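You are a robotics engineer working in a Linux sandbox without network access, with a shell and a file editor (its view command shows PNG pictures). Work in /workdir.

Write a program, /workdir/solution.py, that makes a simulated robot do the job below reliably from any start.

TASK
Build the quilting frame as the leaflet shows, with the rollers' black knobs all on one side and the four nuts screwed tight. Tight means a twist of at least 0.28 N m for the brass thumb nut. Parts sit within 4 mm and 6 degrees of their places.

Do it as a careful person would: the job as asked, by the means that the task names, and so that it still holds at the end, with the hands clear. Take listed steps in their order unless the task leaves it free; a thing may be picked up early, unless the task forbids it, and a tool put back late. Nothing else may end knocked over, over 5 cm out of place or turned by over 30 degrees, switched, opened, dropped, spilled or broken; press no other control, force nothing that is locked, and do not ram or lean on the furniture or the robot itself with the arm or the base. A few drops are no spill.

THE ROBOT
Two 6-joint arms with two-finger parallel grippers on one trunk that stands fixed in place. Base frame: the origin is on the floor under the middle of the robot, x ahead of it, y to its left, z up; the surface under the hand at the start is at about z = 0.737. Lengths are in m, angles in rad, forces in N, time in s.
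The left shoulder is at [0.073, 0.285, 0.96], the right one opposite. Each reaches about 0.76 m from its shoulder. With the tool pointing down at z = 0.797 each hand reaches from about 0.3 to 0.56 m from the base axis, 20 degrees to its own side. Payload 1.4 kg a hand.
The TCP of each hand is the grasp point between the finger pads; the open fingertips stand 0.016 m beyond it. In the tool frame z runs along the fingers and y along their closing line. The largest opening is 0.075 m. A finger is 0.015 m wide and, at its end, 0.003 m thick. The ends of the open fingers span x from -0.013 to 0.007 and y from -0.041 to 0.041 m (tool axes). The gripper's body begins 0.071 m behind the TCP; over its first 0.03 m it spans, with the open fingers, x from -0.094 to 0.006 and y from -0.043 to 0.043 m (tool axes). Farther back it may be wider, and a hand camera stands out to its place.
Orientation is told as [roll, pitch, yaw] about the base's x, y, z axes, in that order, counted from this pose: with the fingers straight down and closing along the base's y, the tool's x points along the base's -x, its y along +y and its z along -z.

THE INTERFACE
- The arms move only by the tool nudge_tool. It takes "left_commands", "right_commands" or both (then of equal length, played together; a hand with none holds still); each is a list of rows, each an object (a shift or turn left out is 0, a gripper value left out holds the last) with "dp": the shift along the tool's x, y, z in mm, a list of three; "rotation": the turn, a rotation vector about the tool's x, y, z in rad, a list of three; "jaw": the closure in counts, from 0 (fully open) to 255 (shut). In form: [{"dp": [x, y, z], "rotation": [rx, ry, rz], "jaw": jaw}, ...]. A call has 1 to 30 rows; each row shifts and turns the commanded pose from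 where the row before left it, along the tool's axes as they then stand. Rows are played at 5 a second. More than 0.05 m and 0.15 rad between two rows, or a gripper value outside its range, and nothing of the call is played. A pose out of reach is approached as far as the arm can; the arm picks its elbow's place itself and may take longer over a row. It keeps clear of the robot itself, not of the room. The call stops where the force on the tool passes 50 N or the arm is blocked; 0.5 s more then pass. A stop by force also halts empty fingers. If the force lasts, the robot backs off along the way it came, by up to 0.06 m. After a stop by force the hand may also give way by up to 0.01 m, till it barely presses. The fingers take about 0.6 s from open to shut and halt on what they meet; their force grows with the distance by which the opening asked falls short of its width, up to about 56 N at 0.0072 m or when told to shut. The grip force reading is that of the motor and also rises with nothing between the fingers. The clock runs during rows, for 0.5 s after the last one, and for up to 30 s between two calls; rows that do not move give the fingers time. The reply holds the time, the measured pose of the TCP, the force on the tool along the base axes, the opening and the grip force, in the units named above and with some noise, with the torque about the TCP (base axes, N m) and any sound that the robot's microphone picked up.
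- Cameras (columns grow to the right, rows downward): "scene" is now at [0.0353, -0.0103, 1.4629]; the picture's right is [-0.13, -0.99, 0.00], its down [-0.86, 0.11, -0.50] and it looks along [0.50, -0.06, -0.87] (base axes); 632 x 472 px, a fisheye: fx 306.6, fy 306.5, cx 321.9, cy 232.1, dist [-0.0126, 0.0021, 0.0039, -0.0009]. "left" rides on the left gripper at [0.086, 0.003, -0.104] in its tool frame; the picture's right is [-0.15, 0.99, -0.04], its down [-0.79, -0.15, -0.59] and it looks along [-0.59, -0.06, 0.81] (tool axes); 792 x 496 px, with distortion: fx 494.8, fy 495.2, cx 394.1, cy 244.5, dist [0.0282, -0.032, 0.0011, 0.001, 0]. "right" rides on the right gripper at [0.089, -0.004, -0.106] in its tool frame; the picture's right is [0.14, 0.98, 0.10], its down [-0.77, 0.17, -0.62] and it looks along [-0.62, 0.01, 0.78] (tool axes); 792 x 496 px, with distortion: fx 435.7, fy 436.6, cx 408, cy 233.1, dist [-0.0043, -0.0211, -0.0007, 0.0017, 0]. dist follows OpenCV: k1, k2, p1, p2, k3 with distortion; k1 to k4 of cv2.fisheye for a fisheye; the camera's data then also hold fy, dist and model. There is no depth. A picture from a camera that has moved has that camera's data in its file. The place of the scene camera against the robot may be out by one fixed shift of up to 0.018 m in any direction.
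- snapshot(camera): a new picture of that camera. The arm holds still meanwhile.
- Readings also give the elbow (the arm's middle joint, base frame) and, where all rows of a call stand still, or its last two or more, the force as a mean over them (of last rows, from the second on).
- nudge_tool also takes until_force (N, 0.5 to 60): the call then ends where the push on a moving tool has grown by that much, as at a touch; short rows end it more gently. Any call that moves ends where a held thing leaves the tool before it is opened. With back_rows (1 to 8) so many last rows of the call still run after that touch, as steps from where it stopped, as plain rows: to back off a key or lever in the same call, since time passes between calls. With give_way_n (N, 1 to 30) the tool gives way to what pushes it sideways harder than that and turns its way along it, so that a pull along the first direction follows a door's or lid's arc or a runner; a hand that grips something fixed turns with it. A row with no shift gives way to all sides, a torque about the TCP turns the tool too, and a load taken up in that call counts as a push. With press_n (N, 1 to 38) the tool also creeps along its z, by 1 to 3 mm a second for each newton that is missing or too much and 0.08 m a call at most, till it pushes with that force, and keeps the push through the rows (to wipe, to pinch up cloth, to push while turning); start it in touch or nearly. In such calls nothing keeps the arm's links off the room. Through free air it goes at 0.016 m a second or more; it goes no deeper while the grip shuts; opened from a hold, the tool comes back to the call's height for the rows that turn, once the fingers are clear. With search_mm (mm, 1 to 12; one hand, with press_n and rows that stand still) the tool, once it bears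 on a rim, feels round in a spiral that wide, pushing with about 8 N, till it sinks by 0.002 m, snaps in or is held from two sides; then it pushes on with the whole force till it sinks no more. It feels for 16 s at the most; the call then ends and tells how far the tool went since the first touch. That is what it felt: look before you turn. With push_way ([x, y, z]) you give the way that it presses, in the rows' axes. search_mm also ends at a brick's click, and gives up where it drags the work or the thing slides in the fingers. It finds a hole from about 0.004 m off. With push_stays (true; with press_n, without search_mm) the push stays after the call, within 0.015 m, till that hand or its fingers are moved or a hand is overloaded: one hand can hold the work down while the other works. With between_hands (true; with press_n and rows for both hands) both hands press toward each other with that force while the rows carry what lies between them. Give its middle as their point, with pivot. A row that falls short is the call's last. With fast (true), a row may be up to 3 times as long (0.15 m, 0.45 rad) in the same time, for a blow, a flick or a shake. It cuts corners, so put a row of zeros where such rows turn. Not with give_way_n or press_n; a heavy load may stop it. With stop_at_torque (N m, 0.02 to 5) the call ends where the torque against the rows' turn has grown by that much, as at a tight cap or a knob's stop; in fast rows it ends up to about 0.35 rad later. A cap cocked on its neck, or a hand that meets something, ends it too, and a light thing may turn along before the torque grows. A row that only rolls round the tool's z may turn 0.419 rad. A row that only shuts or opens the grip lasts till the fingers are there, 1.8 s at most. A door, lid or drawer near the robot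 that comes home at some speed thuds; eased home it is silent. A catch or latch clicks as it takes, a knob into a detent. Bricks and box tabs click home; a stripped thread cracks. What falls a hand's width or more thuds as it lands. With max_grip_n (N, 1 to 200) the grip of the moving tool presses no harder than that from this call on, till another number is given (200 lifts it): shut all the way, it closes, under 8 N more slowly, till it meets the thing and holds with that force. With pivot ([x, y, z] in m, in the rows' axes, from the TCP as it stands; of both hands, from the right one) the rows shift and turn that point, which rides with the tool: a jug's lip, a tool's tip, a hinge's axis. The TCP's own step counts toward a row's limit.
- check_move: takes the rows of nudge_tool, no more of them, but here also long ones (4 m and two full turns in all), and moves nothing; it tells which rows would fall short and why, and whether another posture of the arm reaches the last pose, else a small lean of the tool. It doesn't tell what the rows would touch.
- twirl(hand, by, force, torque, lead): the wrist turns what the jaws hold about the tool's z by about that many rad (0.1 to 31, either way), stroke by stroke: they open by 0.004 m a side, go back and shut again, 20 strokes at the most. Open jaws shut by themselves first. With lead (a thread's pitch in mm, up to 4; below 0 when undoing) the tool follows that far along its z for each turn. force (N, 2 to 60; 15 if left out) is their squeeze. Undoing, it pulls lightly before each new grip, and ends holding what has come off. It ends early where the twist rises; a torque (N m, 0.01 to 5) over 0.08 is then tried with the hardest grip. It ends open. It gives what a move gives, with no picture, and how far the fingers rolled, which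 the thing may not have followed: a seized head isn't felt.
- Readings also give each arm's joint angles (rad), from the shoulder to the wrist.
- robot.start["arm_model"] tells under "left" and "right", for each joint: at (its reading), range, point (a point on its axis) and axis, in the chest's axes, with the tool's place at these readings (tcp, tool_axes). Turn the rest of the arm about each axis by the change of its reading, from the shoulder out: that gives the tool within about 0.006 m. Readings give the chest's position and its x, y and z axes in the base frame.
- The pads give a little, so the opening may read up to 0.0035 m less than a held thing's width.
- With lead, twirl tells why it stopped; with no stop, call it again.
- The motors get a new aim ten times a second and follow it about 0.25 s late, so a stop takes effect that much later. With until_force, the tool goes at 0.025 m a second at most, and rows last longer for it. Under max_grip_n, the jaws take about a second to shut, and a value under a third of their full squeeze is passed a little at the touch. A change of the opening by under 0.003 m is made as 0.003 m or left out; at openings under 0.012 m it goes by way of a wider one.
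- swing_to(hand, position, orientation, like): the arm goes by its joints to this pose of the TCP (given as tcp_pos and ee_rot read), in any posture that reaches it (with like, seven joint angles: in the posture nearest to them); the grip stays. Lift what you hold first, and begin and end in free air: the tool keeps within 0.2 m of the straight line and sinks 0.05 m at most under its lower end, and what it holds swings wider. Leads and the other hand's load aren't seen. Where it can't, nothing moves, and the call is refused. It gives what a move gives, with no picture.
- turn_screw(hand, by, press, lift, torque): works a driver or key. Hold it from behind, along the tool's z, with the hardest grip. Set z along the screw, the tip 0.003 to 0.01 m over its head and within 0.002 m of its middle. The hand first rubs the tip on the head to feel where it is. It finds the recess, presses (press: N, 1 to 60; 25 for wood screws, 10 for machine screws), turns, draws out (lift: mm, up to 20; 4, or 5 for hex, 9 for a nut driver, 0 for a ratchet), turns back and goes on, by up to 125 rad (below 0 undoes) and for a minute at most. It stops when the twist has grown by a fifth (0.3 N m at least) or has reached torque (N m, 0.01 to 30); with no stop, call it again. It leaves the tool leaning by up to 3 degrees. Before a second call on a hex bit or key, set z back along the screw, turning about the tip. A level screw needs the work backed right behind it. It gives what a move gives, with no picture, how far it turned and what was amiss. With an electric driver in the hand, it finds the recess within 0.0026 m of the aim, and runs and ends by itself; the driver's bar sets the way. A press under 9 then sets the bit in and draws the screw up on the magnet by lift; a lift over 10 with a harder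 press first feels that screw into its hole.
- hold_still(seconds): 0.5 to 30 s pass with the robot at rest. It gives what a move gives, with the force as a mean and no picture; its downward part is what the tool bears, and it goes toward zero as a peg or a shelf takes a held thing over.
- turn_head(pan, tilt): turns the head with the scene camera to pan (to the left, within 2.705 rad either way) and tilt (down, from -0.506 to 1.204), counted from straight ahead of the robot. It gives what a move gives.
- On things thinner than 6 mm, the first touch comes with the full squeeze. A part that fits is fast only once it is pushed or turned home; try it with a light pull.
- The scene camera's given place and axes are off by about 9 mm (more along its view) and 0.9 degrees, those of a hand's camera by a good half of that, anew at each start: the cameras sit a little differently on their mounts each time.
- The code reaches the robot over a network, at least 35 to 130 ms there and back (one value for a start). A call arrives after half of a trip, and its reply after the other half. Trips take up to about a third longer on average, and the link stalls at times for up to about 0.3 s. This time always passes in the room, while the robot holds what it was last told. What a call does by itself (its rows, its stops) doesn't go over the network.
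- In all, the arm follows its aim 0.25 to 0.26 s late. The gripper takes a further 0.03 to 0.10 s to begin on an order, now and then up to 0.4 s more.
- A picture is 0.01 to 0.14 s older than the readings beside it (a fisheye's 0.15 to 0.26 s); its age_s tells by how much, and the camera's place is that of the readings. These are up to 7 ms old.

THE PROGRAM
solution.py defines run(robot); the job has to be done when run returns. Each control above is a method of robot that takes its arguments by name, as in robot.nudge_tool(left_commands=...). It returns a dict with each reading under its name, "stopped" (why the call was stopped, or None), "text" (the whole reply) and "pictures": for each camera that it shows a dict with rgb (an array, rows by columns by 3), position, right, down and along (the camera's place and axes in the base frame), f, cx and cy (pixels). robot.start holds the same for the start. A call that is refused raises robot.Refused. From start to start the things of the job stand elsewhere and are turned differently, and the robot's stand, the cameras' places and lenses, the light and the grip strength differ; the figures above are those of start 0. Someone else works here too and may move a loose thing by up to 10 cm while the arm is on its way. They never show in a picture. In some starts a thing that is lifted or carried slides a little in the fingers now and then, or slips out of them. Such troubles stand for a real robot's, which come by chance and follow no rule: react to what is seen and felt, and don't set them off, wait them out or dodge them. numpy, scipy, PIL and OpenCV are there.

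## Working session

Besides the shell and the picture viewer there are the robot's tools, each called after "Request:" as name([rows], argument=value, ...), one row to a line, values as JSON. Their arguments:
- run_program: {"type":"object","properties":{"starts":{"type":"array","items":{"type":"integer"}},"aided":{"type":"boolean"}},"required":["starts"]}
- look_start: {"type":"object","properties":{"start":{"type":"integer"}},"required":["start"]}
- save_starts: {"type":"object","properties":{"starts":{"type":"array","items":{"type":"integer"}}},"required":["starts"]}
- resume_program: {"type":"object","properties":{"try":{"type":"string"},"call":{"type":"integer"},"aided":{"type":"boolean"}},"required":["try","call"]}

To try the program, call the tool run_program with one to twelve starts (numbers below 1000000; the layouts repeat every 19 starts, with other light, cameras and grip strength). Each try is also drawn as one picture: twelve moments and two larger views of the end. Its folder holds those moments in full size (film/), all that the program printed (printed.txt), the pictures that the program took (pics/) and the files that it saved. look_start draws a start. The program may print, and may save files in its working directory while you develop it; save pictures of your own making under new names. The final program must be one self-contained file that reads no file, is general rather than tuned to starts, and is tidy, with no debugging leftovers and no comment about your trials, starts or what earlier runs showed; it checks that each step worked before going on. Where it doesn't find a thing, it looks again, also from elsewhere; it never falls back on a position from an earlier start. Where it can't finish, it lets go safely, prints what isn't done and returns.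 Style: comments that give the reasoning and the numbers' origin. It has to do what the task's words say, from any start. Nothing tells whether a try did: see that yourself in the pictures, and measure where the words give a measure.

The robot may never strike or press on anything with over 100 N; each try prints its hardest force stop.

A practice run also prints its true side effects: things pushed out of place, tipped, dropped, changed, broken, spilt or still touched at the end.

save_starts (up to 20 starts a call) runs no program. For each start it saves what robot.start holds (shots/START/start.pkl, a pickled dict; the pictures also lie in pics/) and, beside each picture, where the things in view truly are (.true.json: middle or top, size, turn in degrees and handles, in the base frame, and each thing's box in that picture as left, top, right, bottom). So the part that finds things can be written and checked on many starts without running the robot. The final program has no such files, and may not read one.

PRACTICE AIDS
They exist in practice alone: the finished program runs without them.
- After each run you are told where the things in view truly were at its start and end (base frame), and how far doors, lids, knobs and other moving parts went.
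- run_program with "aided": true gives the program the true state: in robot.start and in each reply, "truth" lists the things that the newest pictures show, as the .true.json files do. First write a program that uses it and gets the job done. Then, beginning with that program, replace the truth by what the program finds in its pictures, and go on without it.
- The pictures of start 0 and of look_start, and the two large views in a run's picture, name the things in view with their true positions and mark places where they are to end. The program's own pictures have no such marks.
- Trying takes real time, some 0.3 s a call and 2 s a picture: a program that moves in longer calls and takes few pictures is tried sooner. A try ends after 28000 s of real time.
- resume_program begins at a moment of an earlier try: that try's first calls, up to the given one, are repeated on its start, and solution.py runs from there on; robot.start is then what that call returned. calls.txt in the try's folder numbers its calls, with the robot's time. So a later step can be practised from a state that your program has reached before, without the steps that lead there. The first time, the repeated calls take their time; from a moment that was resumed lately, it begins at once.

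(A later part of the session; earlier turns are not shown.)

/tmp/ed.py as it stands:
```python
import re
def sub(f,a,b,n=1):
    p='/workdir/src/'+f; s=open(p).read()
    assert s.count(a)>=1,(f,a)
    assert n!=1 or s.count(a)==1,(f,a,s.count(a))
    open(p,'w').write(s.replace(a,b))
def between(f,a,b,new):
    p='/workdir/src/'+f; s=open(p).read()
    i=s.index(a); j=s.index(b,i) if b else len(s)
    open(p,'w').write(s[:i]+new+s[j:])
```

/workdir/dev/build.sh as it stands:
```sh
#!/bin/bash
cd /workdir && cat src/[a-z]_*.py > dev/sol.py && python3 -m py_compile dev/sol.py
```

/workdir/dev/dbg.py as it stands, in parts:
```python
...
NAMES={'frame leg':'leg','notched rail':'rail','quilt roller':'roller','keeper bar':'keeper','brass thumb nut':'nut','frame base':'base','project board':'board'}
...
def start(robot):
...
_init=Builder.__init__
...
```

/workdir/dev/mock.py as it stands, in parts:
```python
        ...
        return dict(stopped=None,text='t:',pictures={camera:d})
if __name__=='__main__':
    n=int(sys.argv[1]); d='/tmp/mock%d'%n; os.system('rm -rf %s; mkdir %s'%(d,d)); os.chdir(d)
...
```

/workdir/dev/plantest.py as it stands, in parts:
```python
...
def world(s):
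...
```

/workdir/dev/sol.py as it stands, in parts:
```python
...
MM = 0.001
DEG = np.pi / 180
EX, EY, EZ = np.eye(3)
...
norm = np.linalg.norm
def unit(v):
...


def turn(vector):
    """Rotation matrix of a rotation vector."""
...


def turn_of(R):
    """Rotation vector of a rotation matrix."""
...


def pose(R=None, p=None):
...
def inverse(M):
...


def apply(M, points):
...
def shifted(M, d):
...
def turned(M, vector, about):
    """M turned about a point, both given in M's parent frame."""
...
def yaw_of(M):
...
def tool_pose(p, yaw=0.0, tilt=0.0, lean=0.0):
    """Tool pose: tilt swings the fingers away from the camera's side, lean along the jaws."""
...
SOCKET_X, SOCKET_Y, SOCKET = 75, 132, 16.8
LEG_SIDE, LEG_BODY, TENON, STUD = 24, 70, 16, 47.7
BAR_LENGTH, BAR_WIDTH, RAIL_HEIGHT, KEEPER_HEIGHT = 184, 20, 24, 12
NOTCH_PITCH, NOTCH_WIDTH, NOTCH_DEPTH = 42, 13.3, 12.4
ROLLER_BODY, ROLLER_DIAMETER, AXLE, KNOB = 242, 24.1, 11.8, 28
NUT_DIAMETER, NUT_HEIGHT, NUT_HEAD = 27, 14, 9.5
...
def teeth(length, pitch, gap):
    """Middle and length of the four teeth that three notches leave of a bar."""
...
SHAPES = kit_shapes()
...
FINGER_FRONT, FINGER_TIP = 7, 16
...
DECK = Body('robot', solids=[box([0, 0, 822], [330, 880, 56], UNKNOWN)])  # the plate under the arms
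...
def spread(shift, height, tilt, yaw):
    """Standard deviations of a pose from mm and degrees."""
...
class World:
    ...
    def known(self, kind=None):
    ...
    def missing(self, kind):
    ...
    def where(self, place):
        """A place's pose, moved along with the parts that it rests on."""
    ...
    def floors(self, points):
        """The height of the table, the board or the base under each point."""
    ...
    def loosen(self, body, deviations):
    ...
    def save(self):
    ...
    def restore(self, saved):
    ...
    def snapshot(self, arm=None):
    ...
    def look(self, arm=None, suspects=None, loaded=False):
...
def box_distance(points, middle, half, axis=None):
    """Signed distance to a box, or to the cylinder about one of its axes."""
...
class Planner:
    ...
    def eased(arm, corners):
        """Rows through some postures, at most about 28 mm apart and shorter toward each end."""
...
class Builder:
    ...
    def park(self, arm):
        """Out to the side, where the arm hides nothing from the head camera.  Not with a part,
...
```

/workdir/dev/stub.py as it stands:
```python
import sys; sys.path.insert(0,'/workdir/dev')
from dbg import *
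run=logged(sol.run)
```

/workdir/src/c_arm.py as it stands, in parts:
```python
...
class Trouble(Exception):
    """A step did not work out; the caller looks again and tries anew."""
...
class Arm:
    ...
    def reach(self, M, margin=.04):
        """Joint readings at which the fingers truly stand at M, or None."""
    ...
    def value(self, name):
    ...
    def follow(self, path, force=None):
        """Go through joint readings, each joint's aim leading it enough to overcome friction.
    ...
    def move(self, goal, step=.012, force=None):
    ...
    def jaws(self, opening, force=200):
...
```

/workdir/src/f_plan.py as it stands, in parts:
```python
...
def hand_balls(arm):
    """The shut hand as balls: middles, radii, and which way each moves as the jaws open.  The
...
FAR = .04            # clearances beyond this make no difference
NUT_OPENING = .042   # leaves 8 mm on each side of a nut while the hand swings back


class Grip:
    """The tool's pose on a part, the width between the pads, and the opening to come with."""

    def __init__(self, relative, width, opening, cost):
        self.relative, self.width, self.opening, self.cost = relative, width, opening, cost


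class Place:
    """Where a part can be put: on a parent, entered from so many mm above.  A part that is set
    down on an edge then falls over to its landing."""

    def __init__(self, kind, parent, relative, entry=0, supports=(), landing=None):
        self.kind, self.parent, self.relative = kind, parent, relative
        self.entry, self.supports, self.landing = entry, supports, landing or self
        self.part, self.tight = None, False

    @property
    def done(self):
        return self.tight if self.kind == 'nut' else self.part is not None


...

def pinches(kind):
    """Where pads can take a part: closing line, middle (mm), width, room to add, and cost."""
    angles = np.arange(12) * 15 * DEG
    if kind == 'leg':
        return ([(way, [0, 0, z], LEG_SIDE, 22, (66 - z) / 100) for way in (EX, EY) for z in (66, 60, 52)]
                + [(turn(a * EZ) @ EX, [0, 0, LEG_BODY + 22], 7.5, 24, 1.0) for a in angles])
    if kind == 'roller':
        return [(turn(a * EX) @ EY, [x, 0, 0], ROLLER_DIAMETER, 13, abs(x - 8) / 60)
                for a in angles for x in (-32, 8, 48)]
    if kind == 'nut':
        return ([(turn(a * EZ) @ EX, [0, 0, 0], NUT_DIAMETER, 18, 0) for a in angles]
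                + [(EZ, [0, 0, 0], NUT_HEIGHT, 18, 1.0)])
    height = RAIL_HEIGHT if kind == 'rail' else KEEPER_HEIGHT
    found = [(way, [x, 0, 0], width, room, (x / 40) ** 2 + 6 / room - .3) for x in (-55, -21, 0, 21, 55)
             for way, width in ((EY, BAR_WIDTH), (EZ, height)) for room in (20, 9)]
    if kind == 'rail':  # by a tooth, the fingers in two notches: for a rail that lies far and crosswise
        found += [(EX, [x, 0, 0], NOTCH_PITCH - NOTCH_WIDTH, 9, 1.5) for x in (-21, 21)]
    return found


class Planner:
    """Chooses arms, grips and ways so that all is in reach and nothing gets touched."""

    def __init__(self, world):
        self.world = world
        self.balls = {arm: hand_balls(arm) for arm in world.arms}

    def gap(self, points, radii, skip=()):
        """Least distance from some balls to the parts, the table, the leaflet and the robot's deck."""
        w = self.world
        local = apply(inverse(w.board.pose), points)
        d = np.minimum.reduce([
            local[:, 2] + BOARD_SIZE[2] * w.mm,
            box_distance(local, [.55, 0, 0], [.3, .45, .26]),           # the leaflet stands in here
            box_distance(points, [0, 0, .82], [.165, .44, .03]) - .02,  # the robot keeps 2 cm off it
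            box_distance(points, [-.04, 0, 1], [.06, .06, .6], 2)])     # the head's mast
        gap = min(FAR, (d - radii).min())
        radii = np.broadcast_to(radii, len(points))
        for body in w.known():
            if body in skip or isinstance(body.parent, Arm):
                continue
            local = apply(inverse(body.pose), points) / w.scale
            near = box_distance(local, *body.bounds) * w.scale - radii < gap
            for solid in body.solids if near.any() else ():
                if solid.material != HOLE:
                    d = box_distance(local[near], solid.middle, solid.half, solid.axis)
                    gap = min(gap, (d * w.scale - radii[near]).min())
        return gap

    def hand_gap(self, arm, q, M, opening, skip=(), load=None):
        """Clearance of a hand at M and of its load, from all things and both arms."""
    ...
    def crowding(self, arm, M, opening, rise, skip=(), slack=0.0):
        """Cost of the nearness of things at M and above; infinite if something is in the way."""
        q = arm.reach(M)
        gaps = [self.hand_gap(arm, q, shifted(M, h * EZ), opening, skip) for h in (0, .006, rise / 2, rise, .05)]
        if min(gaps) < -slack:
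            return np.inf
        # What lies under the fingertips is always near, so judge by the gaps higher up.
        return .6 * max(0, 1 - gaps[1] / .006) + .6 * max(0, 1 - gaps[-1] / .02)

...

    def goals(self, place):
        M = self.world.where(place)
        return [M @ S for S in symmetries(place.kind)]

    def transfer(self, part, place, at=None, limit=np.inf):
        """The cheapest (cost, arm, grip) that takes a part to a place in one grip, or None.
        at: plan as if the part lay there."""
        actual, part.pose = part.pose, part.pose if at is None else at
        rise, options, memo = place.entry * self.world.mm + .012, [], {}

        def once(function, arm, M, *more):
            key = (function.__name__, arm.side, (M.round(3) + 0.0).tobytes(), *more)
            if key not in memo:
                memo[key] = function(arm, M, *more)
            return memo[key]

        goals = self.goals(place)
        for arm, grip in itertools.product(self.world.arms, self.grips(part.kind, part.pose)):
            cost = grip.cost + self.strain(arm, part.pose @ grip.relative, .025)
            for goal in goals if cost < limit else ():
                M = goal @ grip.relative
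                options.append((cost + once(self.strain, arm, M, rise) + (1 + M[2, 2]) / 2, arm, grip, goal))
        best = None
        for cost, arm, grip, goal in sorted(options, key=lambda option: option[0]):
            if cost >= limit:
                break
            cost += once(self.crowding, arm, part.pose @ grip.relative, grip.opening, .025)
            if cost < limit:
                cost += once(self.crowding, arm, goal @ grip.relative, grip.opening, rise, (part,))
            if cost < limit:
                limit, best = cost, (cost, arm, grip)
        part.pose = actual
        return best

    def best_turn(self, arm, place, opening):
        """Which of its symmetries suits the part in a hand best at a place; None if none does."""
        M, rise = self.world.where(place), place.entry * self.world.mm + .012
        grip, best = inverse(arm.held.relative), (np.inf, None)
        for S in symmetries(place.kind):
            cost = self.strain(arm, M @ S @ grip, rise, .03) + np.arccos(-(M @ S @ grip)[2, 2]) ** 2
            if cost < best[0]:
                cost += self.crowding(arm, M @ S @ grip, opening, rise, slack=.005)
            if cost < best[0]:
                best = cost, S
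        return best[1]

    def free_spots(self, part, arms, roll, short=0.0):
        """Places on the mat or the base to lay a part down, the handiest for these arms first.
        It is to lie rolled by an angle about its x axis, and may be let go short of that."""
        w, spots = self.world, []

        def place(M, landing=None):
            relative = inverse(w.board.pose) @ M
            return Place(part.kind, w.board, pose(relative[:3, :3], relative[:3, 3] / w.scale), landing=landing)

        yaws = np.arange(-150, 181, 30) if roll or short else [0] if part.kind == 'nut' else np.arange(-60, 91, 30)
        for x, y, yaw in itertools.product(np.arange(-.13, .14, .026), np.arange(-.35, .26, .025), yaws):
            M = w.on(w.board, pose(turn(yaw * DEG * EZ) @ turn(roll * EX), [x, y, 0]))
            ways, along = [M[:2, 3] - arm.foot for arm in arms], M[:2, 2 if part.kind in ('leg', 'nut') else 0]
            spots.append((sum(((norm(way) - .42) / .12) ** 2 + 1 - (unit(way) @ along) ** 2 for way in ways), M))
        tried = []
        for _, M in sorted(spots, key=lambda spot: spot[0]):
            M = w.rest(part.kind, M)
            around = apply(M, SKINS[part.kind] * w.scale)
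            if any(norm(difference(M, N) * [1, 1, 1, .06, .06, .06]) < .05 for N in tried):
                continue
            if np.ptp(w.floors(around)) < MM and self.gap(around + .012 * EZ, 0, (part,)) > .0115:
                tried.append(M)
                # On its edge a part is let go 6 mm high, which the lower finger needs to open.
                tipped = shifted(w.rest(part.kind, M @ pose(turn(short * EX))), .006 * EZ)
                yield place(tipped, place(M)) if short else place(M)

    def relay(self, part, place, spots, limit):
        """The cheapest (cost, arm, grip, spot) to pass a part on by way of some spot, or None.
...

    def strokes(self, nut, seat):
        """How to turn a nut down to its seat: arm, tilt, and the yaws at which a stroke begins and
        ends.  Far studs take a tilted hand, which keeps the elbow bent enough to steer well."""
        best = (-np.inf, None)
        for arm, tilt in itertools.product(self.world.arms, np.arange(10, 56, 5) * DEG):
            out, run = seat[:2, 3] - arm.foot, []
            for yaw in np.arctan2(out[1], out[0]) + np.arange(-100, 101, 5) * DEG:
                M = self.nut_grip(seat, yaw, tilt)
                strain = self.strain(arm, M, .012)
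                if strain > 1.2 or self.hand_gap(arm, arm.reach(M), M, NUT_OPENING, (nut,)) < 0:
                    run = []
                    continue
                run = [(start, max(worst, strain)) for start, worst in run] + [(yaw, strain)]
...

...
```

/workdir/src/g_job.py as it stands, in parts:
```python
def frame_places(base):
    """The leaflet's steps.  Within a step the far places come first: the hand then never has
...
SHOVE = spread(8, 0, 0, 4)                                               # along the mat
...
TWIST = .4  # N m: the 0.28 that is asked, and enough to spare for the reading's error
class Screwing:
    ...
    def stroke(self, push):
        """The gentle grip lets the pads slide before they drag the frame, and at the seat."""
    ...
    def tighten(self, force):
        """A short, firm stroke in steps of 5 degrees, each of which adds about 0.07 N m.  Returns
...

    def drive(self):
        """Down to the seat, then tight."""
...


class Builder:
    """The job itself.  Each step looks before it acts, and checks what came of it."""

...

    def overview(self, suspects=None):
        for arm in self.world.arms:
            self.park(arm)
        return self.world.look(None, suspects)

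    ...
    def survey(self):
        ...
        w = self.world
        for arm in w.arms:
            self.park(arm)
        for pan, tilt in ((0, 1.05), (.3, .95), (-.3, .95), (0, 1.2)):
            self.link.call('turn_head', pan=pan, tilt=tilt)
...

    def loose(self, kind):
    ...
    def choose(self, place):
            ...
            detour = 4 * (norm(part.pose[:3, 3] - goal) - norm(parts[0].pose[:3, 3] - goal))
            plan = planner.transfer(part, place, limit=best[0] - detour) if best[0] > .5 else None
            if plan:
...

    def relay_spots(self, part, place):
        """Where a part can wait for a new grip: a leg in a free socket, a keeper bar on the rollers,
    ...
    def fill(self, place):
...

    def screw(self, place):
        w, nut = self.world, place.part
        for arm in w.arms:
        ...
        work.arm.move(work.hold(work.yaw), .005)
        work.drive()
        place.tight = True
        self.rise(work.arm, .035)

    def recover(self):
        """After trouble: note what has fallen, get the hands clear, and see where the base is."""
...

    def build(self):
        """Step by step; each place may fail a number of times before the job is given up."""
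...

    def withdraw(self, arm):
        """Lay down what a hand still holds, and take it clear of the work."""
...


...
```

Request:
run_program(starts=[0])

```text
start 0: the program ran to its end; ended at 8 s after 164 calls; force stops 0; side effects: none; picture: runs/024_start0/film.png
truly, at the start (base frame, m): frame leg middle [0.249, -0.373, 0.814], turned 86.0 degrees; frame leg middle [0.315, -0.377, 0.814], turned 86.0 degrees; frame leg middle [0.382, -0.381, 0.814], turned 86.0 degrees; frame leg middle [0.448, -0.385, 0.814], turned 86.0 degrees; notched rail middle [0.416, 0.18, 0.758], turned 169.0 degrees; notched rail middle [0.461, -0.455, 0.748], turned 6.0 degrees; quilt roller middle [0.396, 0.37, 0.763], turned -4.0 degrees; quilt roller middle [0.392, 0.314, 0.763], turned -4.0 degrees; quilt roller middle [0.388, 0.257, 0.763], turned -4.0 degrees; keeper bar middle [0.396, -0.304, 0.752], turned 173.0 degrees; keeper bar middle [0.214, -0.274, 0.752], turned 89.0 degrees; brass thumb nut middle [0.271, 0.118, 0.753], turned -53.0 degrees; brass thumb nut middle [0.269, 0.058, 0.753], turned 61.0 degrees; brass thumb nut middle [0.267, -0.017, 0.753], turned 53.0 degrees; brass thumb nut middle [0.258, -0.114, 0.753], turned -17.0 degrees; project board middle [0.372, -0.005, 0.753], turned -94.0 degrees
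truly, at the end (base frame, m): frame leg middle [0.249, -0.373, 0.814], turned 86.0 degrees; frame leg middle [0.315, -0.377, 0.814], turned 86.0 degrees; frame leg middle [0.382, -0.381, 0.814], turned 86.0 degrees; frame leg middle [0.448, -0.385, 0.814], turned 86.0 degrees; notched rail middle [0.416, 0.18, 0.758], turned 169.0 degrees; notched rail middle [0.461, -0.455, 0.748], turned 6.0 degrees; quilt roller middle [0.396, 0.37, 0.763], turned -4.0 degrees; quilt roller middle [0.392, 0.314, 0.763], turned -4.0 degrees; quilt roller middle [0.388, 0.257, 0.763], turned -4.0 degrees; keeper bar middle [0.396, -0.304, 0.752], turned 173.0 degrees; keeper bar middle [0.214, -0.274, 0.752], turned 89.0 degrees; brass thumb nut middle [0.271, 0.118, 0.753], turned -53.0 degrees; brass thumb nut middle [0.269, 0.058, 0.753], turned 61.0 degrees; brass thumb nut middle [0.267, -0.017, 0.753], turned 53.0 degrees; brass thumb nut middle [0.258, -0.114, 0.753], turned -17.0 degrees; project board middle [0.372, -0.005, 0.753], turned -94.0 degrees
every row is in reach
right hand would fall short: row 3 (row 3: the arm would meet the robot's body; short by 0.007 m and 0.0 rad; no clear posture reaches the last pose from here; it does with the tool turned by [-0.192, 0.192, 0.0] rad about the base axes)
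-0.274 90 0 [205, 195, None]
right hand would fall short: row 3 (row 3: the arm would meet the robot's body; short by 0.008 m and 0.0 rad; no clear posture reaches the last pose from here; it does with the tool turned by [-0.192, 0.175, 0.052] rad about the base axes)
-0.274 90 15 [205, 195, None]
right hand would fall short: row 3 (row 3: the arm would meet the robot's body; short by 0.008 m and 0.0 rad; no clear posture reaches the last pose from here; it does with the tool turned by [-0.192, 0.175, 0.052] rad about the base axes)
-0.22 90 15 [205, 195, None]
right hand would fall short: row 3 (row 3: the arm would meet the robot's body; short by 0.005 m and 0.0 rad; no clear posture reaches the last pose from here; it does with the tool turned by [-0.192, 0.14, 0.122] rad about the base axes)
-0.22 90 38 [205, 195, 190]
right hand would fall short: row 3 (row 3: the arm would meet the robot's body; short by 0.008 m and 0.0 rad; no clear posture reaches the last pose from here; it does with the tool turned by [0.0, 0.244, -0.07] rad about the base axes)
-0.33 -90 15 [205, 195, None]
right hand would fall short: row 1, 2, 3 (row 1: the arm would meet the other arm; short by 0.201 m and 0.524 rad; no clear posture reaches the last pose from here; it does with the tool turned by [0.367, -0.349, -0.087] rad about the base axes)
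0.06 90 15 [None, None, None]
```

```bash
cd /workdir && cat > solution.py <<'EOF'
import sys; sys.path.insert(0,'/workdir/dev')
from dbg import *
def run(robot):
    b=start(robot); w=b.world; a=w.arms[1]
    for x in w.arms: b.park(x)
    def rows(poses):
        out=[]; A=a.aim
        for M in poses:
            D=inverse(A)@M; out.append({'dp':(D[:3,3]/MM).tolist(),'rotation':turn_of(D).tolist()}); A=M
        return out
    a.jaws(.029)
    P,R,S=b.planner.balls[a]; R0=R-2*MM-.03*norm(P-EZ*.016,axis=1); P=P+np.outer(S*.0145,EY)
    a.follow(b.planner.eased(a,[a.q,a.reach(tool_pose([.36,-.25,.97]))]))
    for yaw,tilt,lean,z in ((90,0,0,.766),(90,0,0,.75),(90,0,0,.785),(90,0,0,.80),(90,0,0,.82),(90,0,0,.85),(90,0,0,.87),(0,0,0,.766),(0,10,0,.766),(0,20,0,.766),(0,30,0,.766),(0,40,0,.766),(0,48,0,.766),(40,30,0,.766),(-40,30,0,.766),(65,30,0,.766),(-65,30,0,.766)):
        lo,hi=.12,.36; why=''
        for i in range(8):
            x=(lo+hi)/2; M=tool_pose([x,-.2,z],yaw*DEG,tilt*DEG,lean*DEG)
            r=robot.check_move(right_commands=rows([shifted(M,[.36-x,0,.15]),shifted(M,[.36-x,0,0]),M]))
            if 'every row' in r['text']: hi=x
            else: lo=x; why=r['text'].split('row 3: ')[-1][:36]
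        M=tool_pose([hi,-.2,z],yaw*DEG,tilt*DEG,lean*DEG); d=box_distance(apply(M,P),[0,0,.82],[.165,.44,.03])-R0; k=d.argmin()
        print(yaw,tilt,z,'x',round(hi*1000),'gap',round(d[k]*1000),P[k]*1000,apply(M,P[k])*1000,why[-12:])
    M=tool_pose([.24,-.17,.80],90*DEG); a.follow(b.planner.eased(a,[a.q,a.reach(shifted(M,.15*EZ)),a.reach(M)]))
    try: a.move(shifted(M,[-.05,0,0]),.005)
    except Trouble as t: print(t)
    print(a.value('tcp_pos')*1000,a.value('contact_force'))
    robot.snapshot(camera='scene')
EOF
```

```text
(no output)
```

Request:
run_program(starts=[2])

```text
start 2: the program ran to its end; ended at 29 s after 143 calls; force stops 0; side effects: none; picture: runs/025_start2/film.png
truly, at the start (base frame, m): frame leg middle [0.358, -0.313, 0.815], turned 86.0 degrees; frame leg middle [0.425, -0.318, 0.815], turned 86.0 degrees; frame leg middle [0.491, -0.323, 0.815], turned -92.0 degrees; frame leg middle [0.558, -0.327, 0.815], turned 86.0 degrees; notched rail middle [0.505, 0.249, 0.758], turned 178.0 degrees; notched rail middle [0.596, -0.142, 0.758], turned 170.0 degrees; quilt roller middle [0.512, 0.435, 0.764], turned -4.0 degrees; quilt roller middle [0.508, 0.378, 0.764], turned -4.0 degrees; quilt roller middle [0.504, 0.321, 0.764], turned -4.0 degrees; keeper bar middle [0.496, -0.196, 0.753], turned -168.0 degrees; keeper bar middle [0.461, -0.261, 0.753], turned 167.0 degrees; brass thumb nut middle [0.377, 0.144, 0.754], turned -83.0 degrees; brass thumb nut middle [0.35, 0.067, 0.754], turned 158.0 degrees; brass thumb nut middle [0.376, 0.017, 0.754], turned 144.0 degrees; brass thumb nut middle [0.36, -0.026, 0.754], turned -81.0 degrees; project board middle [0.485, 0.057, 0.754], turned -94.0 degrees
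truly, at the end (base frame, m): frame leg middle [0.358, -0.313, 0.815], turned 86.0 degrees; frame leg middle [0.425, -0.318, 0.815], turned 86.0 degrees; frame leg middle [0.491, -0.323, 0.815], turned -92.0 degrees; frame leg middle [0.558, -0.327, 0.815], turned 86.0 degrees; notched rail middle [0.505, 0.249, 0.758], turned 178.0 degrees; notched rail middle [0.596, -0.142, 0.758], turned 170.0 degrees; quilt roller middle [0.512, 0.435, 0.764], turned -4.0 degrees; quilt roller middle [0.508, 0.378, 0.764], turned -4.0 degrees; quilt roller middle [0.504, 0.321, 0.764], turned -4.0 degrees; keeper bar middle [0.496, -0.196, 0.753], turned -168.0 degrees; keeper bar middle [0.461, -0.261, 0.753], turned 167.0 degrees; brass thumb nut middle [0.377, 0.144, 0.754], turned -83.0 degrees; brass thumb nut middle [0.35, 0.067, 0.754], turned 158.0 degrees; brass thumb nut middle [0.376, 0.017, 0.754], turned 144.0 degrees; brass thumb nut middle [0.36, -0.026, 0.754], turned -81.0 degrees; project board middle [0.485, 0.057, 0.754], turned -94.0 degrees
90 0 0.766 x 206 gap -2 [-78.   43.  -75.3] [ 163.2 -122.   841.3] obot's body;
90 0 0.75 x 206 gap -2 [-78.   43.  -75.3] [ 163.2 -122.   825.3] obot's body;
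90 0 0.785 x 205 gap -3 [-52.5  43.  -62. ] [ 162.3 -147.5  847. ] obot's body;
90 0 0.8 x 203 gap 0 [-63.4  38.  -49.5] [ 165.4 -136.6  849.5] obot's body;
90 0 0.82 x 195 gap 1 [-39.7  29.4 -27.8] [ 165.6 -160.3  847.8] obot's body;
90 0 0.85 x 184 gap -1 [-7.3 19.5  2.7] [ 164.2 -192.7  847.3] obot's body;
90 0 0.87 x 181 gap 4 [-3.  17.1 16. ] [ 163.8 -197.   854. ] obot's body;
0 0 0.766 x 185 gap 13 [  7.  -14.5 -27.8] [ 177.7 -214.5  793.8] obot's body;
0 10 0.766 x 273 gap 5 [  87.7  -15.1 -115.1] [ 166.4 -215.1  864.1] obot's body;
0 20 0.766 x 300 gap -4 [  90.   -6. -121.] [ 174.  -206.   848.9] obot's body;
0 30 0.766 x 312 gap -4 [  90.   -6. -121.] [ 173.7 -206.   825.8] obot's body;
0 40 0.766 x 319 gap -6 [  90.   -6. -121.] [ 172.  -206.   800.8] obot's body;
0 48 0.766 x 319 gap -2 [  90.   -6. -121.] [ 168.6 -206.   780.1] obot's body;
40 30 0.766 x 276 gap -5 [  90.   -6. -121.] [ 173.4 -293.6  825.8] obot's body;
-40 30 0.766 x 289 gap 1 [  90.   -6. -121.] [ 178.8 -115.6  825.8] obot's body;
65 30 0.766 x 224 gap -7 [  90.   -6. -121.] [ 171.  -328.   825.8] obot's body;
-65 30 0.766 x 243 gap -1 [  87.7  -15.1 -115.1] [172.7 -85.4 821.8] obot's body;
   #6 nudge_tool: None right hand out of reach, approached as far as the arm can: row 8 (row 8: the arm would meet the robot's body; short by 0.005 m and 0.0 rad)
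the right arm stopped: out of reach
[ 211.7 -170.2  800.8] [10.3  1.5 -1.8]
```

```bash
cd /workdir && cp dev/stub.py solution.py && rm -rf /tmp/src_bak3 && cp -r src /tmp/src_bak3 && cat > /tmp/e.py <<'EOF'
import sys; sys.path.insert(0,'/workdir/dev')
from ed import *
f='f_plan.py'
between(f,'class Grip:','class Place:','''class Grip:
    """The tool's pose on a part, the width between the pads, the opening to come with, and the
    angle by which the pads lean against the part's faces."""

    def __init__(self, relative, width, opening, cost, askew=0.0):
        self.relative, self.width, self.opening = relative, width, opening
        self.cost, self.askew = cost, askew


''')
between(f,'def pinches(kind):','class Planner:','''def pinches(kind, awkward):
    """Where pads can take a part: closing line, middle (mm), width, room to add, and cost."""
    angles = np.arange(12) * 15 * DEG
    if kind == 'leg':
        return ([(way, [0, 0, z], LEG_SIDE, 22, (66 - z) / 100) for way in (EX, EY) for z in (66, 60, 52)]
                + [(turn(a * EZ) @ EX, [0, 0, LEG_BODY + 22], 7.5, 24, 1.0) for a in angles])
    if kind == 'roller':
        return [(turn(a * EX) @ EY, [x, 0, 0], ROLLER_DIAMETER, 13, abs(x - 8) / 60)
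                for a in angles for x in (-32, 8, 48)]
    if kind == 'nut':
        return ([(turn(a * EZ) @ EX, [0, 0, 0], NUT_DIAMETER, room, 9 / room - .5) for a in angles for room in (18, 8)]
                + [(EZ, [0, 0, 0], NUT_HEIGHT, 18, 1.0)])
    height = RAIL_HEIGHT if kind == 'rail' else KEEPER_HEIGHT
    found = [(way, [x, 0, 0], width, room, (x / 40) ** 2 + 6 / room - .3) for x in (-55, -21, 0, 21, 55)
             for way, width in ((EY, BAR_WIDTH), (EZ, height)) for room in (20, 9)
             if x or kind == 'keeper' or not awkward and way is EY]  # a rail has a notch at x = 0
    if kind == 'rail' and awkward:  # lengthwise by a tooth: for a rail that lies far and crosswise
        found += [(EX, [x, 0, 0], size, 9, 1 + abs(x) / 50) for x, size in teeth(BAR_LENGTH, NOTCH_PITCH, NOTCH_WIDTH)]
    return found


''')
sub(f,'''        self.balls = {arm: hand_balls(arm) for arm in world.arms}
''','''        self.balls = {arm: hand_balls(arm) for arm in world.arms}
        self.memo = {}  # results that hold while nothing moves

    def once(self, function, arm, M, *more):
        key = (function.__name__, arm.side, (M.round(3) + 0.0).tobytes(), *more)
        if key not in self.memo:
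            self.memo[key] = function(arm, M, *more)
        return self.memo[key]
''')
sub(f,'''        """Least distance from some balls to the parts, the table, the leaflet and the robot's deck."""''',
'''        """Least distance from some balls to the parts, the table, the leaflet and the robot's deck.
        The robot keeps a hand's aim off its deck, and the aim leads the hand by up to 2 cm."""''')
sub(f,'''            box_distance(local, [.55, 0, 0], [.3, .45, .26]),           # the leaflet stands in here
            box_distance(points, [0, 0, .82], [.165, .44, .03]) - .02,  # the robot keeps 2 cm off it
            box_distance(points, [-.04, 0, 1], [.06, .06, .6], 2)])     # the head's mast
''','''            box_distance(points, *DECK.bounds) - .02 * (DECK not in skip),
            box_distance(local, [.55, 0, 0], [.3, .45, .26]),        # the leaflet stands in here
            box_distance(points, [-.04, 0, 1], [.06, .06, .6], 2)])  # the head's mast
''')
sub(f,'''        for body in w.known():
            if body in skip or isinstance(body.parent, Arm):
                continue
            local =''','''        lowest = (points[:, 2] - radii).min()
        for body in w.known():
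            top = apply(body.pose, body.bounds[0] * w.scale)[2] + abs(body.pose[2, :3]) @ body.bounds[1]
            if body in skip or isinstance(body.parent, Arm) or lowest > top + gap:
                continue
            local =''')
between(f,"        q = arm.reach(M)\n        gaps =","    def goals(",'''        q, gaps = arm.reach(M), []
        for height in (0, .006, rise / 2, rise, .05):
            gaps.append(self.hand_gap(arm, q, shifted(M, height * EZ), opening, skip))
            if gaps[-1] < -slack:
                return np.inf
        # What lies under the fingertips is always near, so judge by the gaps higher up.
        return .6 * max(0, 1 - gaps[1] / .006) + .6 * max(0, 1 - gaps[-1] / .02)

    def squeeze(self, arm, M, opening):
        """Like crowding, for a grip that needs the last 2 cm before the robot's deck."""
        points, _, sides = self.balls[arm]
        spare = box_distance(apply(M, points + np.outer(sides * opening / 2, EY)), *DECK.bounds).min()
        return self.crowding(arm, M, opening, .025, (DECK,)) + max(0, .027 - spare) / .004

    def grips(self, kind, M, awkward=False):
        """All grips worth trying on a part that lies at M.  The awkward ones, by the fingers' very
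        ends, by a tooth or askew, will do to lay a part down elsewhere but not to fit it."""
        mm, found = self.world.mm, []
        corners = np.vstack([s.corners for s in SHAPES[kind]]) * self.world.scale
        for way, middle, width, room, cost in pinches(kind, awkward):
            middle, down, opening = np.array(middle) * mm, -M[2, :3], width * mm + room * MM
            lean, tooth = abs(down @ way), way is EX and kind == 'rail'
            if lean > (.9 if kind == 'roller' else .6):
                continue
            down = unit(down - (down @ way) * way)
            # The fingertips end 3 mm short of the part's underside, or of a notch's floor.
            extent = (corners - middle) * ([0, 1, 1] if kind in ('rail', 'keeper', 'roller') else 1)
            floor = ((NOTCH_DEPTH - RAIL_HEIGHT / 2) * mm if tooth else (extent @ down).max()) - 3 * MM
            styles = [(min(floor, 9 * MM if kind == 'roller' else FINGER_TIP * MM), 0, cost)]
            if awkward and room < 10:
                styles.append((min(floor, (extent @ down).min() + 8 * MM), 0, cost + .6))
                styles += [(floor - opening / 2 * np.sin(ASKEW), k * ASKEW, cost + 1.5) for k in (-1, 1) if not tooth]
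            for (depth, askew, cost), y, tilt in itertools.product(
                    styles, (way, -way), np.arange(-30, 76, 2.5 if tooth else 7.5) * DEG):
                z = turn(-y * tilt) @ down
                x = np.cross(y, z)
                lowest = FINGER_TIP * (z @ down) + max(FINGER_FRONT * (x @ down), -3 * (x @ down))
                # The pad's middle over the stretch that meets the part goes onto the part's middle.
                pad = 2 * MM * x + max(0, FINGER_TIP * MM - 2 * MM - depth) * z
                p = middle - pad + (pad @ down + depth - lowest * MM) * down
                relative = turned(pose(np.c_[x, y, z], p), askew * np.cross(way, down), middle + depth * down)
                # A tilt of about 15 degrees lets the camera see a whole bar, and under a nut.
                found.append(Grip(relative, width * mm, opening, cost + (tilt - 15 * DEG) ** 2 + lean ** 2, abs(askew)))
        return found

''')
between(f,"    def transfer(","    def best_turn(",'''    def picks(self, part, awkward=False):
        """(cost, arm, grip) of each grip on a part that is in reach, the cheapest first."""
        options = [(grip.cost + self.once(self.strain, arm, part.pose @ grip.relative, .025), arm, grip)
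                   for grip in self.grips(part.kind, part.pose, awkward) for arm in self.world.arms]
        return sorted((option for option in options if option[0] < np.inf), key=lambda option: option[0])

    def transfer(self, part, place, limit=np.inf, awkward=None):
        """The cheapest (cost, arm, grip) that takes a part to a place in one grip, or None.
        awkward: the picks to choose from, if not just the ordinary ones."""
        best, goals, rise = None, self.goals(place), place.entry * self.world.mm + .012
        for cost, arm, grip in awkward or self.picks(part):
            if cost >= limit:
                break
            M = part.pose @ grip.relative
            cost += self.once(self.squeeze, arm, M, grip.opening) if awkward else self.once(self.crowding, arm, M, grip.opening, .025)
            ends = [goal @ grip.relative for goal in goals if cost < limit]
            ends = [(cost + self.once(self.strain, arm, M, rise) + (1 + M[2, 2]) / 2, M) for M in ends]
            for total, M in sorted(ends, key=lambda end: end[0]):
                if total < limit:
                    total += self.once(self.crowding, arm, M, grip.opening, rise, (part,))
                if total < limit:
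                    limit, best = total - .05, (total, arm, grip)  # smaller gains are not worth seeking
        return best

''')
between(f,"        best = None\n        for spot in spots:","    def strokes(",'''        best, picks, actual = None, self.picks(part, awkward=True), part.pose
        for spot in spots if picks else ():
            first = self.transfer(part, spot, limit, picks)
            if first:
                part.pose = self.world.where(spot.landing)
                second = self.transfer(part, place, limit - first[0]) or [20 - 10 * part.pose[2, 2]]
                part.pose = actual
                if first[0] + second[0] < limit:
                    best = (first[0] + second[0], *first[1:], spot)
                    limit = best[0] - .2
                if second[0] < .7:
                    break
        return best

''')
sub(f,'''NUT_OPENING = .042 ''','''ASKEW = 12 * DEG     # the most that leaves the higher pad 3 mm of a keeper bar's side
NUT_OPENING = .042 ''')
sub(f,'''            if np.ptp(w.floors(around)) < MM and self.gap(around + .012 * EZ, 0, (part,)) > .0115:
''','''            socket = norm(abs(apply(inverse(w.base.pose), around)[:, :2]) / w.mm - [SOCKET_X, SOCKET_Y], axis=1).min()
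            if socket > 45 and np.ptp(w.floors(around)) < MM and self.gap(around + .012 * EZ, 0, (part,)) > .0115:
''')
f='g_job.py'
between(f,'    def drive(self):','class Builder','''    def run_down(self):
        """Gently to the seat, and one stroke more."""
        left = self.gap()
        for i in itertools.count():
            seated = self.gap() < .3 * MM or left < -1.5 * MM
            left -= self.stroke(3 if i < 2 else 1)  # a push of 3 N starts the thread
            print('      stroke', i, round(self.gap() * 1000, 1), round(left * 1000, 1))
            if seated:
                break
        if self.gap() > .002:
            raise Trouble('a nut is stuck above its seat')

    def make_tight(self):
        for force in (40, 200, 200):
            twist = self.tighten(force)
            if twist > TWIST:
                break
            if twist < TWIST / 3:  # not at the seat yet
                for _ in range(int(np.pi / (self.first - self.last)) + 1):
                    self.stroke(1)
        if twist < TWIST - .05:
            raise Trouble(f'a nut took a twist of only {twist:.2f} N m')
        if self.gap() > .002:
            raise Trouble('a nut is stuck above its seat')
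        self.place.tight = True


''')
sub(f,"    def screw(self, place):\n        w, nut","    def screw(self, place, firmly):\n        w, nut")
sub(f,'''        work.drive()
        place.tight = True
        self.rise(work.arm, .035)
''','''        if not firmly or work.gap() > MM:
            work.run_down()
        if firmly:
            work.make_tight()
        self.rise(work.arm, .035)
        w.loosen(w.base, spread(1, 0, 0, .5))  # a firm twist can turn it a little
        w.look(work.arm, {w.base: SHOVE})

    def fit(self, place, firmly=False):
        if not place.part:
            self.fill(place)
        if place.kind == 'nut' and not place.tight:
            self.screw(place, firmly)

    def prepare(self):
        """A rail that no grip could take straight to its place is first laid ready, while no leg
        stands in the hand's way."""
        w, planner = self.world, self.planner
        places = [place for place in self.places if place.kind == 'rail']
        for _ in range(4):
            self.stand_back()
            before = w.save()
            for leg, socket in zip(w.known('leg'), self.places):
                w.put(leg, w.base, w.where(socket), np.zeros(6))
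            rails = [rail for rail in w.known('rail') if not any(planner.transfer(rail, place) for place in places)]
            w.restore(before)
            self.stand_back()
            for rail in rails:
                place = places[int(apply(inverse(w.base.pose), rail.pose[:3, 3])[1] < .1)]
                plan = planner.relay(rail, place, self.relay_spots(rail, place), np.inf)
                if plan:
                    print('TAKE early', plan[0], plan[1].name, np.arccos(-(rail.pose @ plan[2].relative)[2, 2]) / DEG, plan[2].width)
                    self.take(rail, *plan[1:3])
                    self.put(plan[1], plan[3])
                    break
            else:
                return
''')
sub(f,'''        for arm in w.arms:
            self.park(arm)
        best = (np.inf,)''','''        self.stand_back()
        best = (np.inf,)''')
sub(f,"planner.transfer(part, place, limit=best[0] - detour)","planner.transfer(part, place, best[0] - detour)")
sub(f,'''    def overview(self, suspects=None):
        for arm in self.world.arms:
            self.park(arm)
''','''    def stand_back(self):
        """Both arms out of the way, so that what is planned next does not depend on them."""
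        for arm in self.world.arms:
            self.park(arm)
        self.planner.memo.clear()

    def overview(self, suspects=None):
        self.stand_back()
''')
sub(f,'''        w = self.world
        for arm in w.arms:
            self.park(arm)
        for pan, tilt''','''        w = self.world
        self.stand_back()
        for pan, tilt''')
between(f,'    def build(self):','    def withdraw(','''    def persist(self, step, *arguments):
        """Try a step till it works, eight times at the most."""
        for attempt in itertools.count():
            try:
                if attempt and self.world.known():
                    self.recover()
                return step(*arguments)
            except Trouble as trouble:
                if attempt == 7:
                    raise
                print(f'Trying again, as {trouble}.')

    def build(self):
        """The nuts get their firm twist last, when no loose part is left for the base to turn against."""
        self.persist(self.survey)
        self.persist(self.prepare)
        for place in self.places:
            self.persist(self.fit, place)
        for place in self.places[-4:]:
            self.persist(self.fit, place, True)

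''')
EOF
python3 /tmp/e.py; bash dev/build.sh
cat > dev/dry.py <<'EOF'
"""planning only: parts are teleported"""
import sys; sys.path.insert(0,'/workdir/dev')
from dbg import *
import dbg, plantest
def make(s,sign=1):
    w,T,st=plantest.world(s); b=Builder.__new__(Builder); dbg._init(b,w.link.robot); b.world=w; b.planner=Planner(w); b.places=frame_places(w.base)
    for k in ('rail','keeper'):
        for p,t in zip(w.known(k),[t for t in T if NAMES[t['name']]==k]):
            if t['tilt']>45: w.put(p,w.board,p.pose@pose(turn(sign*np.pi/2*EX)),np.zeros(6))
            elif t['tilt']>3: w.put(p,w.board,min((p.pose@pose(turn(j*t['tilt']*DEG*EX)) for j in(1,-1)),key=lambda M:M[0,2]),np.zeros(6))
    plantest.park(w); b.search=b.park=lambda *a:None
    return b,w,T
def dry(b,kinds=None):
    w=b.world; out=[]; t0=[time.time()]
    def take(part,arm,g):
        M=part.pose@g.relative; w.put(part,arm,arm.pose@inverse(g.relative),np.zeros(6)); arm.held=part; b.grip=g
        out.append('%s:%s/t%d/w%d%s/r%d'%(part.kind[:3],arm.name[0],np.arccos(-M[2,2])/DEG+.5,g.width*1000,'A'*bool(g.askew),100*arm.room(arm.reach(M)))+('(%.0fs)'%(time.time()-t0[0]))*(time.time()-t0[0]>5))
    def put(arm,tg):
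        S=b.planner.best_turn(arm,tg,b.grip.opening); part=arm.held; arm.held=None; M=w.where(tg.landing)
        w.put(part,tg.parent,M@S,np.zeros(6)); tg.part=part; t0[0]=time.time()
        if tg not in b.places: out[-1]+=('>' if tg.landing is tg else '>>')+'(%d,%d,y%d)'%(*apply(inverse(w.base.pose),M[:3,3])[:2]*1000,yaw_of(M)/DEG)
    b.take,b.put=take,put; so=sys.stdout; sys.stdout=open('/dev/null','w')
    if not kinds or 'rail' in kinds: b.prepare(); out.append('|')
    for pl in b.places:
        t0[0]=time.time()
        if not(kinds and pl.kind not in kinds or not b.loose(pl.kind)):
            try: b.fill(pl)
            except Trouble as t: out.append('%s:FAIL[%s](%.0fs)'%(pl.kind[:3],str(t)[:8],time.time()-t0[0]))
        if not pl.part: part=min(b.loose(pl.kind) or w.missing(pl.kind),key=lambda p:norm((p.pose-w.where(pl))[:3,3])); w.put(part,w.base,w.where(pl),np.zeros(6)); pl.part=part
    sys.stdout=so
    return ' '.join(out)
if __name__=='__main__':
    for s in sys.argv[2:]:
        b,w,T=make(abs(int(s)),-1 if s[0]=='-' else 1); print(s,dry(b,sys.argv[1].split(',') if sys.argv[1]!='all' else None),flush=True)
EOF
(timeout 560 python3 dev/dry.py rail,keeper 0 1 4 5 -5 6 8 -8 > /tmp/d1.txt 2>&1 &); timeout 560 python3 dev/dry.py rail,keeper 9 -9 10 11 13 15 16 23 42 2>&1 | tail -20; sleep 5; cat /tmp/d1.txt
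```

```text
9 | rai:l/t23/w18/r83 rai:r/t30/w18/r58 kee:r/t45/w18/r71>(0,0,y-3) kee:l/t23/w18/r33 kee:r/t15/w11/r27>>(-82,-213,y-153) kee:r/t30/w18/r83
-9 | rai:l/t23/w18/r83 rai:r/t30/w18/r58 kee:r/t45/w18/r71>(0,0,y-3) kee:l/t23/w18/r33 kee:r/t15/w11/r27(5s)>>(-82,-213,y-153) kee:r/t30/w18/r83
10 rai:r/t50/w26/r26>(-129,-116,y93) | rai:l/t23/w18/r56 rai:r/t45/w18/r60 kee:r/t23/w18/r37>(-154,-233,y93) kee:l/t23/w18/r27 kee:r/t38/w18/r68
11 | rai:l/t23/w19/r65 rai:r/t15/w19/r66 kee:l/t45/w19/r29 kee:r/t15/w19/r52
13 | rai:l/t15/w19/r56 rai:r/t38/w19/r83 kee:l/t45/w19/r30 kee:r/t30/w19/r77
15 rai:l/t15/w19/r60>(-58,191,y-1) | rai:l/t15/w19/r61 rai:l/t38/w19/r41 kee:l/t45/w19/r9 kee:r/t30/w19/r71
16 rai:l/t10/w28/r86(5s)>(-34,-49,y-57) | rai:l/t15/w19/r82 rai:r/t15/w19/r31 kee:l/t15/w19/r44 kee:r/t15/w19/r68
23 | rai:l/t30/w18/r55 rai:FAIL[no way t](1s) kee:r/t53/w18/r38 kee:r/t30/w18/r42
42 | rai:l/t23/w18/r51 rai:FAIL[no way t](1s) kee:r/t53/w18/r38 kee:r/t23/w18/r28
0 | rai:l/t23/w19/r83 rai:r/t15/w19/r60 kee:r/t38/w19/r39 kee:r/t14/w19A/r45(7s)>(0,0,y-4) kee:r/t15/w19/r46
1 rai:r/t43/w28/r12>(-84,-293,y1) | rai:l/t23/w19/r72 rai:r/t38/w19/r84 kee:l/t53/w19/r26 kee:r/t30/w19/r82
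4 | rai:l/t30/w18/r55 rai:FAIL[no way t](1s) kee:r/t53/w18/r39 kee:r/t30/w18/r42
5 rai:r/t8/w23/r39(18s)>>(-8,24,y145) | rai:l/t38/w19/r38 rai:r/t38/w19/r72 kee:r/t53/w19/r60 kee:r/t23/w19/r56
-5 rai:l/t30/w23/r85(19s)>>(-8,24,y-34) | rai:l/t38/w19/r38 rai:r/t38/w19/r72 kee:r/t53/w19/r60 kee:r/t23/w19/r56
```

```bash
cd /workdir && cat > /tmp/t.py <<'EOF'
import sys; sys.path.insert(0,'/workdir/dev')
from dry import *
b,w,T=make(4); P=b.planner
part=max(w.known('rail'),key=lambda r:r.pose[0,3]); a=w.arms[1]
print(apply(inverse(w.base.pose),apply(part.pose,[[-.085,0,0],[.085,0,0]]))*1000, w.scale)
for g in P.grips('rail',part.pose,True):
    M=part.pose@g.relative; t=np.arccos(-M[2,2])/DEG
    if g.width>.035 and M[1,3]<-.08 and M[0,2]>0 and 39<t<56:
        q=a.reach(M,-9); print(round(t),M[:3,3]*1000,q is not None and round(q[2]-a.crook,2),round(P.hand_gap(a,a.q,M,g.opening)*1000,1))
EOF
python3 /tmp/t.py; cat /tmp/d1.txt | tail -3; ls runs | grep -E "start(80|4|99)$"
```

```text
[[ 129.6   44.9  -16.7]
 [ 132.5 -125.1  -16.7]] 0.9370860927152317
40 [ 705.8 -105.5  774.4] False 0.8
43 [ 705.2 -105.6  774.2] False 0.8
45 [ 704.6 -105.6  773.9] False 0.8
48 [ 704.  -105.7  773.6] 0.35 -4.6
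50 [ 703.5 -105.7  773.3] 0.51 -11.5
53 [ 703.  -105.8  772.9] 0.63 -18.4
55 [ 702.5 -105.8  772.5] 0.72 -25.3
40 [ 705.4 -105.5  775. ] False 1.4
43 [ 704.8 -105.6  774.8] False 1.4
45 [ 704.2 -105.7  774.5] False 1.3
48 [ 703.6 -105.7  774.2] 0.36 -3.9
50 [ 703.  -105.8  773.9] 0.52 -10.8
53 [ 702.5 -105.8  773.5] 0.64 -17.7
55 [ 702.  -105.9  773.2] 0.73 -24.7
6 rai:r/t15/w19/r59(6s)>(-83,-192,y0) | rai:l/t15/w19/r63 rai:r/t23/w19/r74 kee:r/t38/w19/r75(5s)>(0,0,y0) kee:l/t23/w19/r36 kee:r/t23/w19/r74
8 rai:r/t23/w23/r53(10s)>>(-8,-24,y28) | rai:l/t30/w19/r65 rai:r/t23/w19/r35 kee:r/t53/w19/r74 kee:r/t15/w19/r77
-8 rai:r/t23/w23/r53(10s)>>(-8,-24,y-152) | rai:l/t30/w19/r65 rai:r/t23/w19/r35 kee:r/t53/w19/r74 kee:r/t15/w19/r77
021_start80
```

Request:
save_starts(starts=[61,80,99,118,137,156,62,81,100,63,82,101,65,84,103,66,85,104])

```text
shots/61: start.pkl, pics/000_scene.true.json, pics/000_right.true.json, pics/000_left.true.json
shots/80: start.pkl, pics/000_scene.true.json, pics/000_right.true.json, pics/000_left.true.json
shots/99: start.pkl, pics/000_scene.true.json, pics/000_right.true.json, pics/000_left.true.json
shots/118: start.pkl, pics/000_scene.true.json, pics/000_right.true.json, pics/000_left.true.json
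shots/137: start.pkl, pics/000_scene.true.json, pics/000_right.true.json, pics/000_left.true.json
shots/156: start.pkl, pics/000_scene.true.json, pics/000_right.true.json, pics/000_left.true.json
shots/62: start.pkl, pics/000_scene.true.json, pics/000_right.true.json, pics/000_left.true.json
shots/81: start.pkl, pics/000_scene.true.json, pics/000_right.true.json, pics/000_left.true.json
shots/100: start.pkl, pics/000_scene.true.json, pics/000_right.true.json, pics/000_left.true.json
shots/63: start.pkl, pics/000_scene.true.json, pics/000_right.true.json, pics/000_left.true.json
shots/82: start.pkl, pics/000_scene.true.json, pics/000_right.true.json, pics/000_left.true.json
shots/101: start.pkl, pics/000_scene.true.json, pics/000_right.true.json, pics/000_left.true.json
shots/65: start.pkl, pics/000_scene.true.json, pics/000_right.true.json, pics/000_left.true.json
shots/84: start.pkl, pics/000_scene.true.json, pics/000_right.true.json, pics/000_left.true.json
shots/103: start.pkl, pics/000_scene.true.json, pics/000_right.true.json, pics/000_left.true.json
shots/66: start.pkl, pics/000_scene.true.json, pics/000_right.true.json, pics/000_left.true.json
shots/85: start.pkl, pics/000_scene.true.json, pics/000_right.true.json, pics/000_left.true.json
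shots/104: start.pkl, pics/000_scene.true.json, pics/000_right.true.json, pics/000_left.true.json
```

```bash
cd /workdir && python3 dev/tab.py 4 5 6 8 9 | sed -E 's/ k\([^T)]*\)//g'; ls runs/021_start80 runs/021_start80/dbg | head -40 | tr '\n' ' '
```

```text
4/4 B(541,-13,5) r(527,178,y15) r(708,-39,y-84)
4/23 B(541,-13,5) r(527,178,y15) r(704,-38,y-86)
4/42 B(526,-14,5) r(527,178,y15) r(706,-37,y-83)
4/61 B(526,-14,5) r(527,178,y15) r(711,-38,y-84)
4/80 B(526,-14,5) r(527,178,y15) r(720,-36,y-84,T90)
4/99 B(541,-13,5) r(527,178,y15) r(704,-38,y-85)
4/118 B(541,-13,5) r(527,178,y15) r(717,-37,y-86,T90)
4/137 B(536,-13,5) r(527,178,y15) r(708,-38,y-84)
4/156 B(546,-13,5) r(527,178,y15) r(704,-38,y-85)
5/5 B(523,-44,-5) r(345,43,y-88,T90) r(446,-225,y-16)
5/24 B(523,-44,-5) r(341,43,y-87,T90) r(446,-225,y-16)
5/43 B(507,-43,-5) r(349,43,y-87,T90) r(446,-225,y-16)
5/62 B(523,-44,-5) r(339,43,y-88,T90) r(446,-225,y-16)
5/81 B(523,-44,-5) r(345,43,y-88,T90) r(446,-225,y-16)
5/100 B(523,-44,-5) r(341,43,y-85,T90) r(446,-225,y-16)
6/6 B(483,55,0) r(477,259,y2) r(316,26,y88)
6/25 B(478,56,0) r(477,259,y2) r(311,25,y84)
6/44 B(483,55,0) r(477,259,y2) r(309,25,y87)
6/63 B(483,55,0) r(477,259,y2) r(314,26,y87)
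6/82 B(483,55,0) r(477,259,y2) r(307,26,y85)
6/101 B(483,55,0) r(477,259,y2) r(315,26,y87)
8/8 B(503,-24,-2) r(518,173,y-5) r(534,-476,y-10,T90)
8/27 B(487,-24,-2) r(518,173,y-5) r(534,-481,y-10,T90)
8/46 B(503,-24,-2) r(518,173,y-5) r(535,-477,y-10,T90)
8/65 B(503,-24,-2) r(518,173,y-5) r(534,-477,y-11,T90)
8/84 B(487,-24,-2) r(518,173,y-5) r(534,-478,y-9,T90)
8/103 B(503,-24,-2) r(518,173,y-5) r(534,-478,y-10,T90)
9/9 B(507,93,-3) r(389,323,y-11) r(506,-120,y-16) k(575,-335,y-4,T90)
9/28 B(507,93,-3) r(389,323,y-11) r(506,-120,y-16) k(575,-331,y-4,T90)
9/47 B(507,93,-3) r(389,323,y-11) r(506,-120,y-16) k(575,-330,y-4,T90)
9/66 B(507,93,-3) r(389,323,y-11) r(506,-120,y-16) k(575,-332,y-5,T90)
9/85 B(507,93,-3) r(389,323,y-11) r(506,-120,y-16) k(575,-332,y-4,T90)
9/104 B(507,93,-3) r(389,323,y-11) r(506,-120,y-16) k(575,-333,y-5,T90)
runs/021_start80: calls.txt dbg film.png log.pkl printed.txt solution.py  runs/021_start80/dbg: 0006.jpg 0006.pkl 0008.jpg 0008.pkl 0011.jpg 0011.pkl 0013.jpg 0013.pkl 0015.jpg 0015.pkl 0016.jpg 0016.pkl 0018.jpg 0018.pkl 0021.jpg 0021.pkl 0023.jpg 0023.pkl 0025.jpg 0025.pkl 
```

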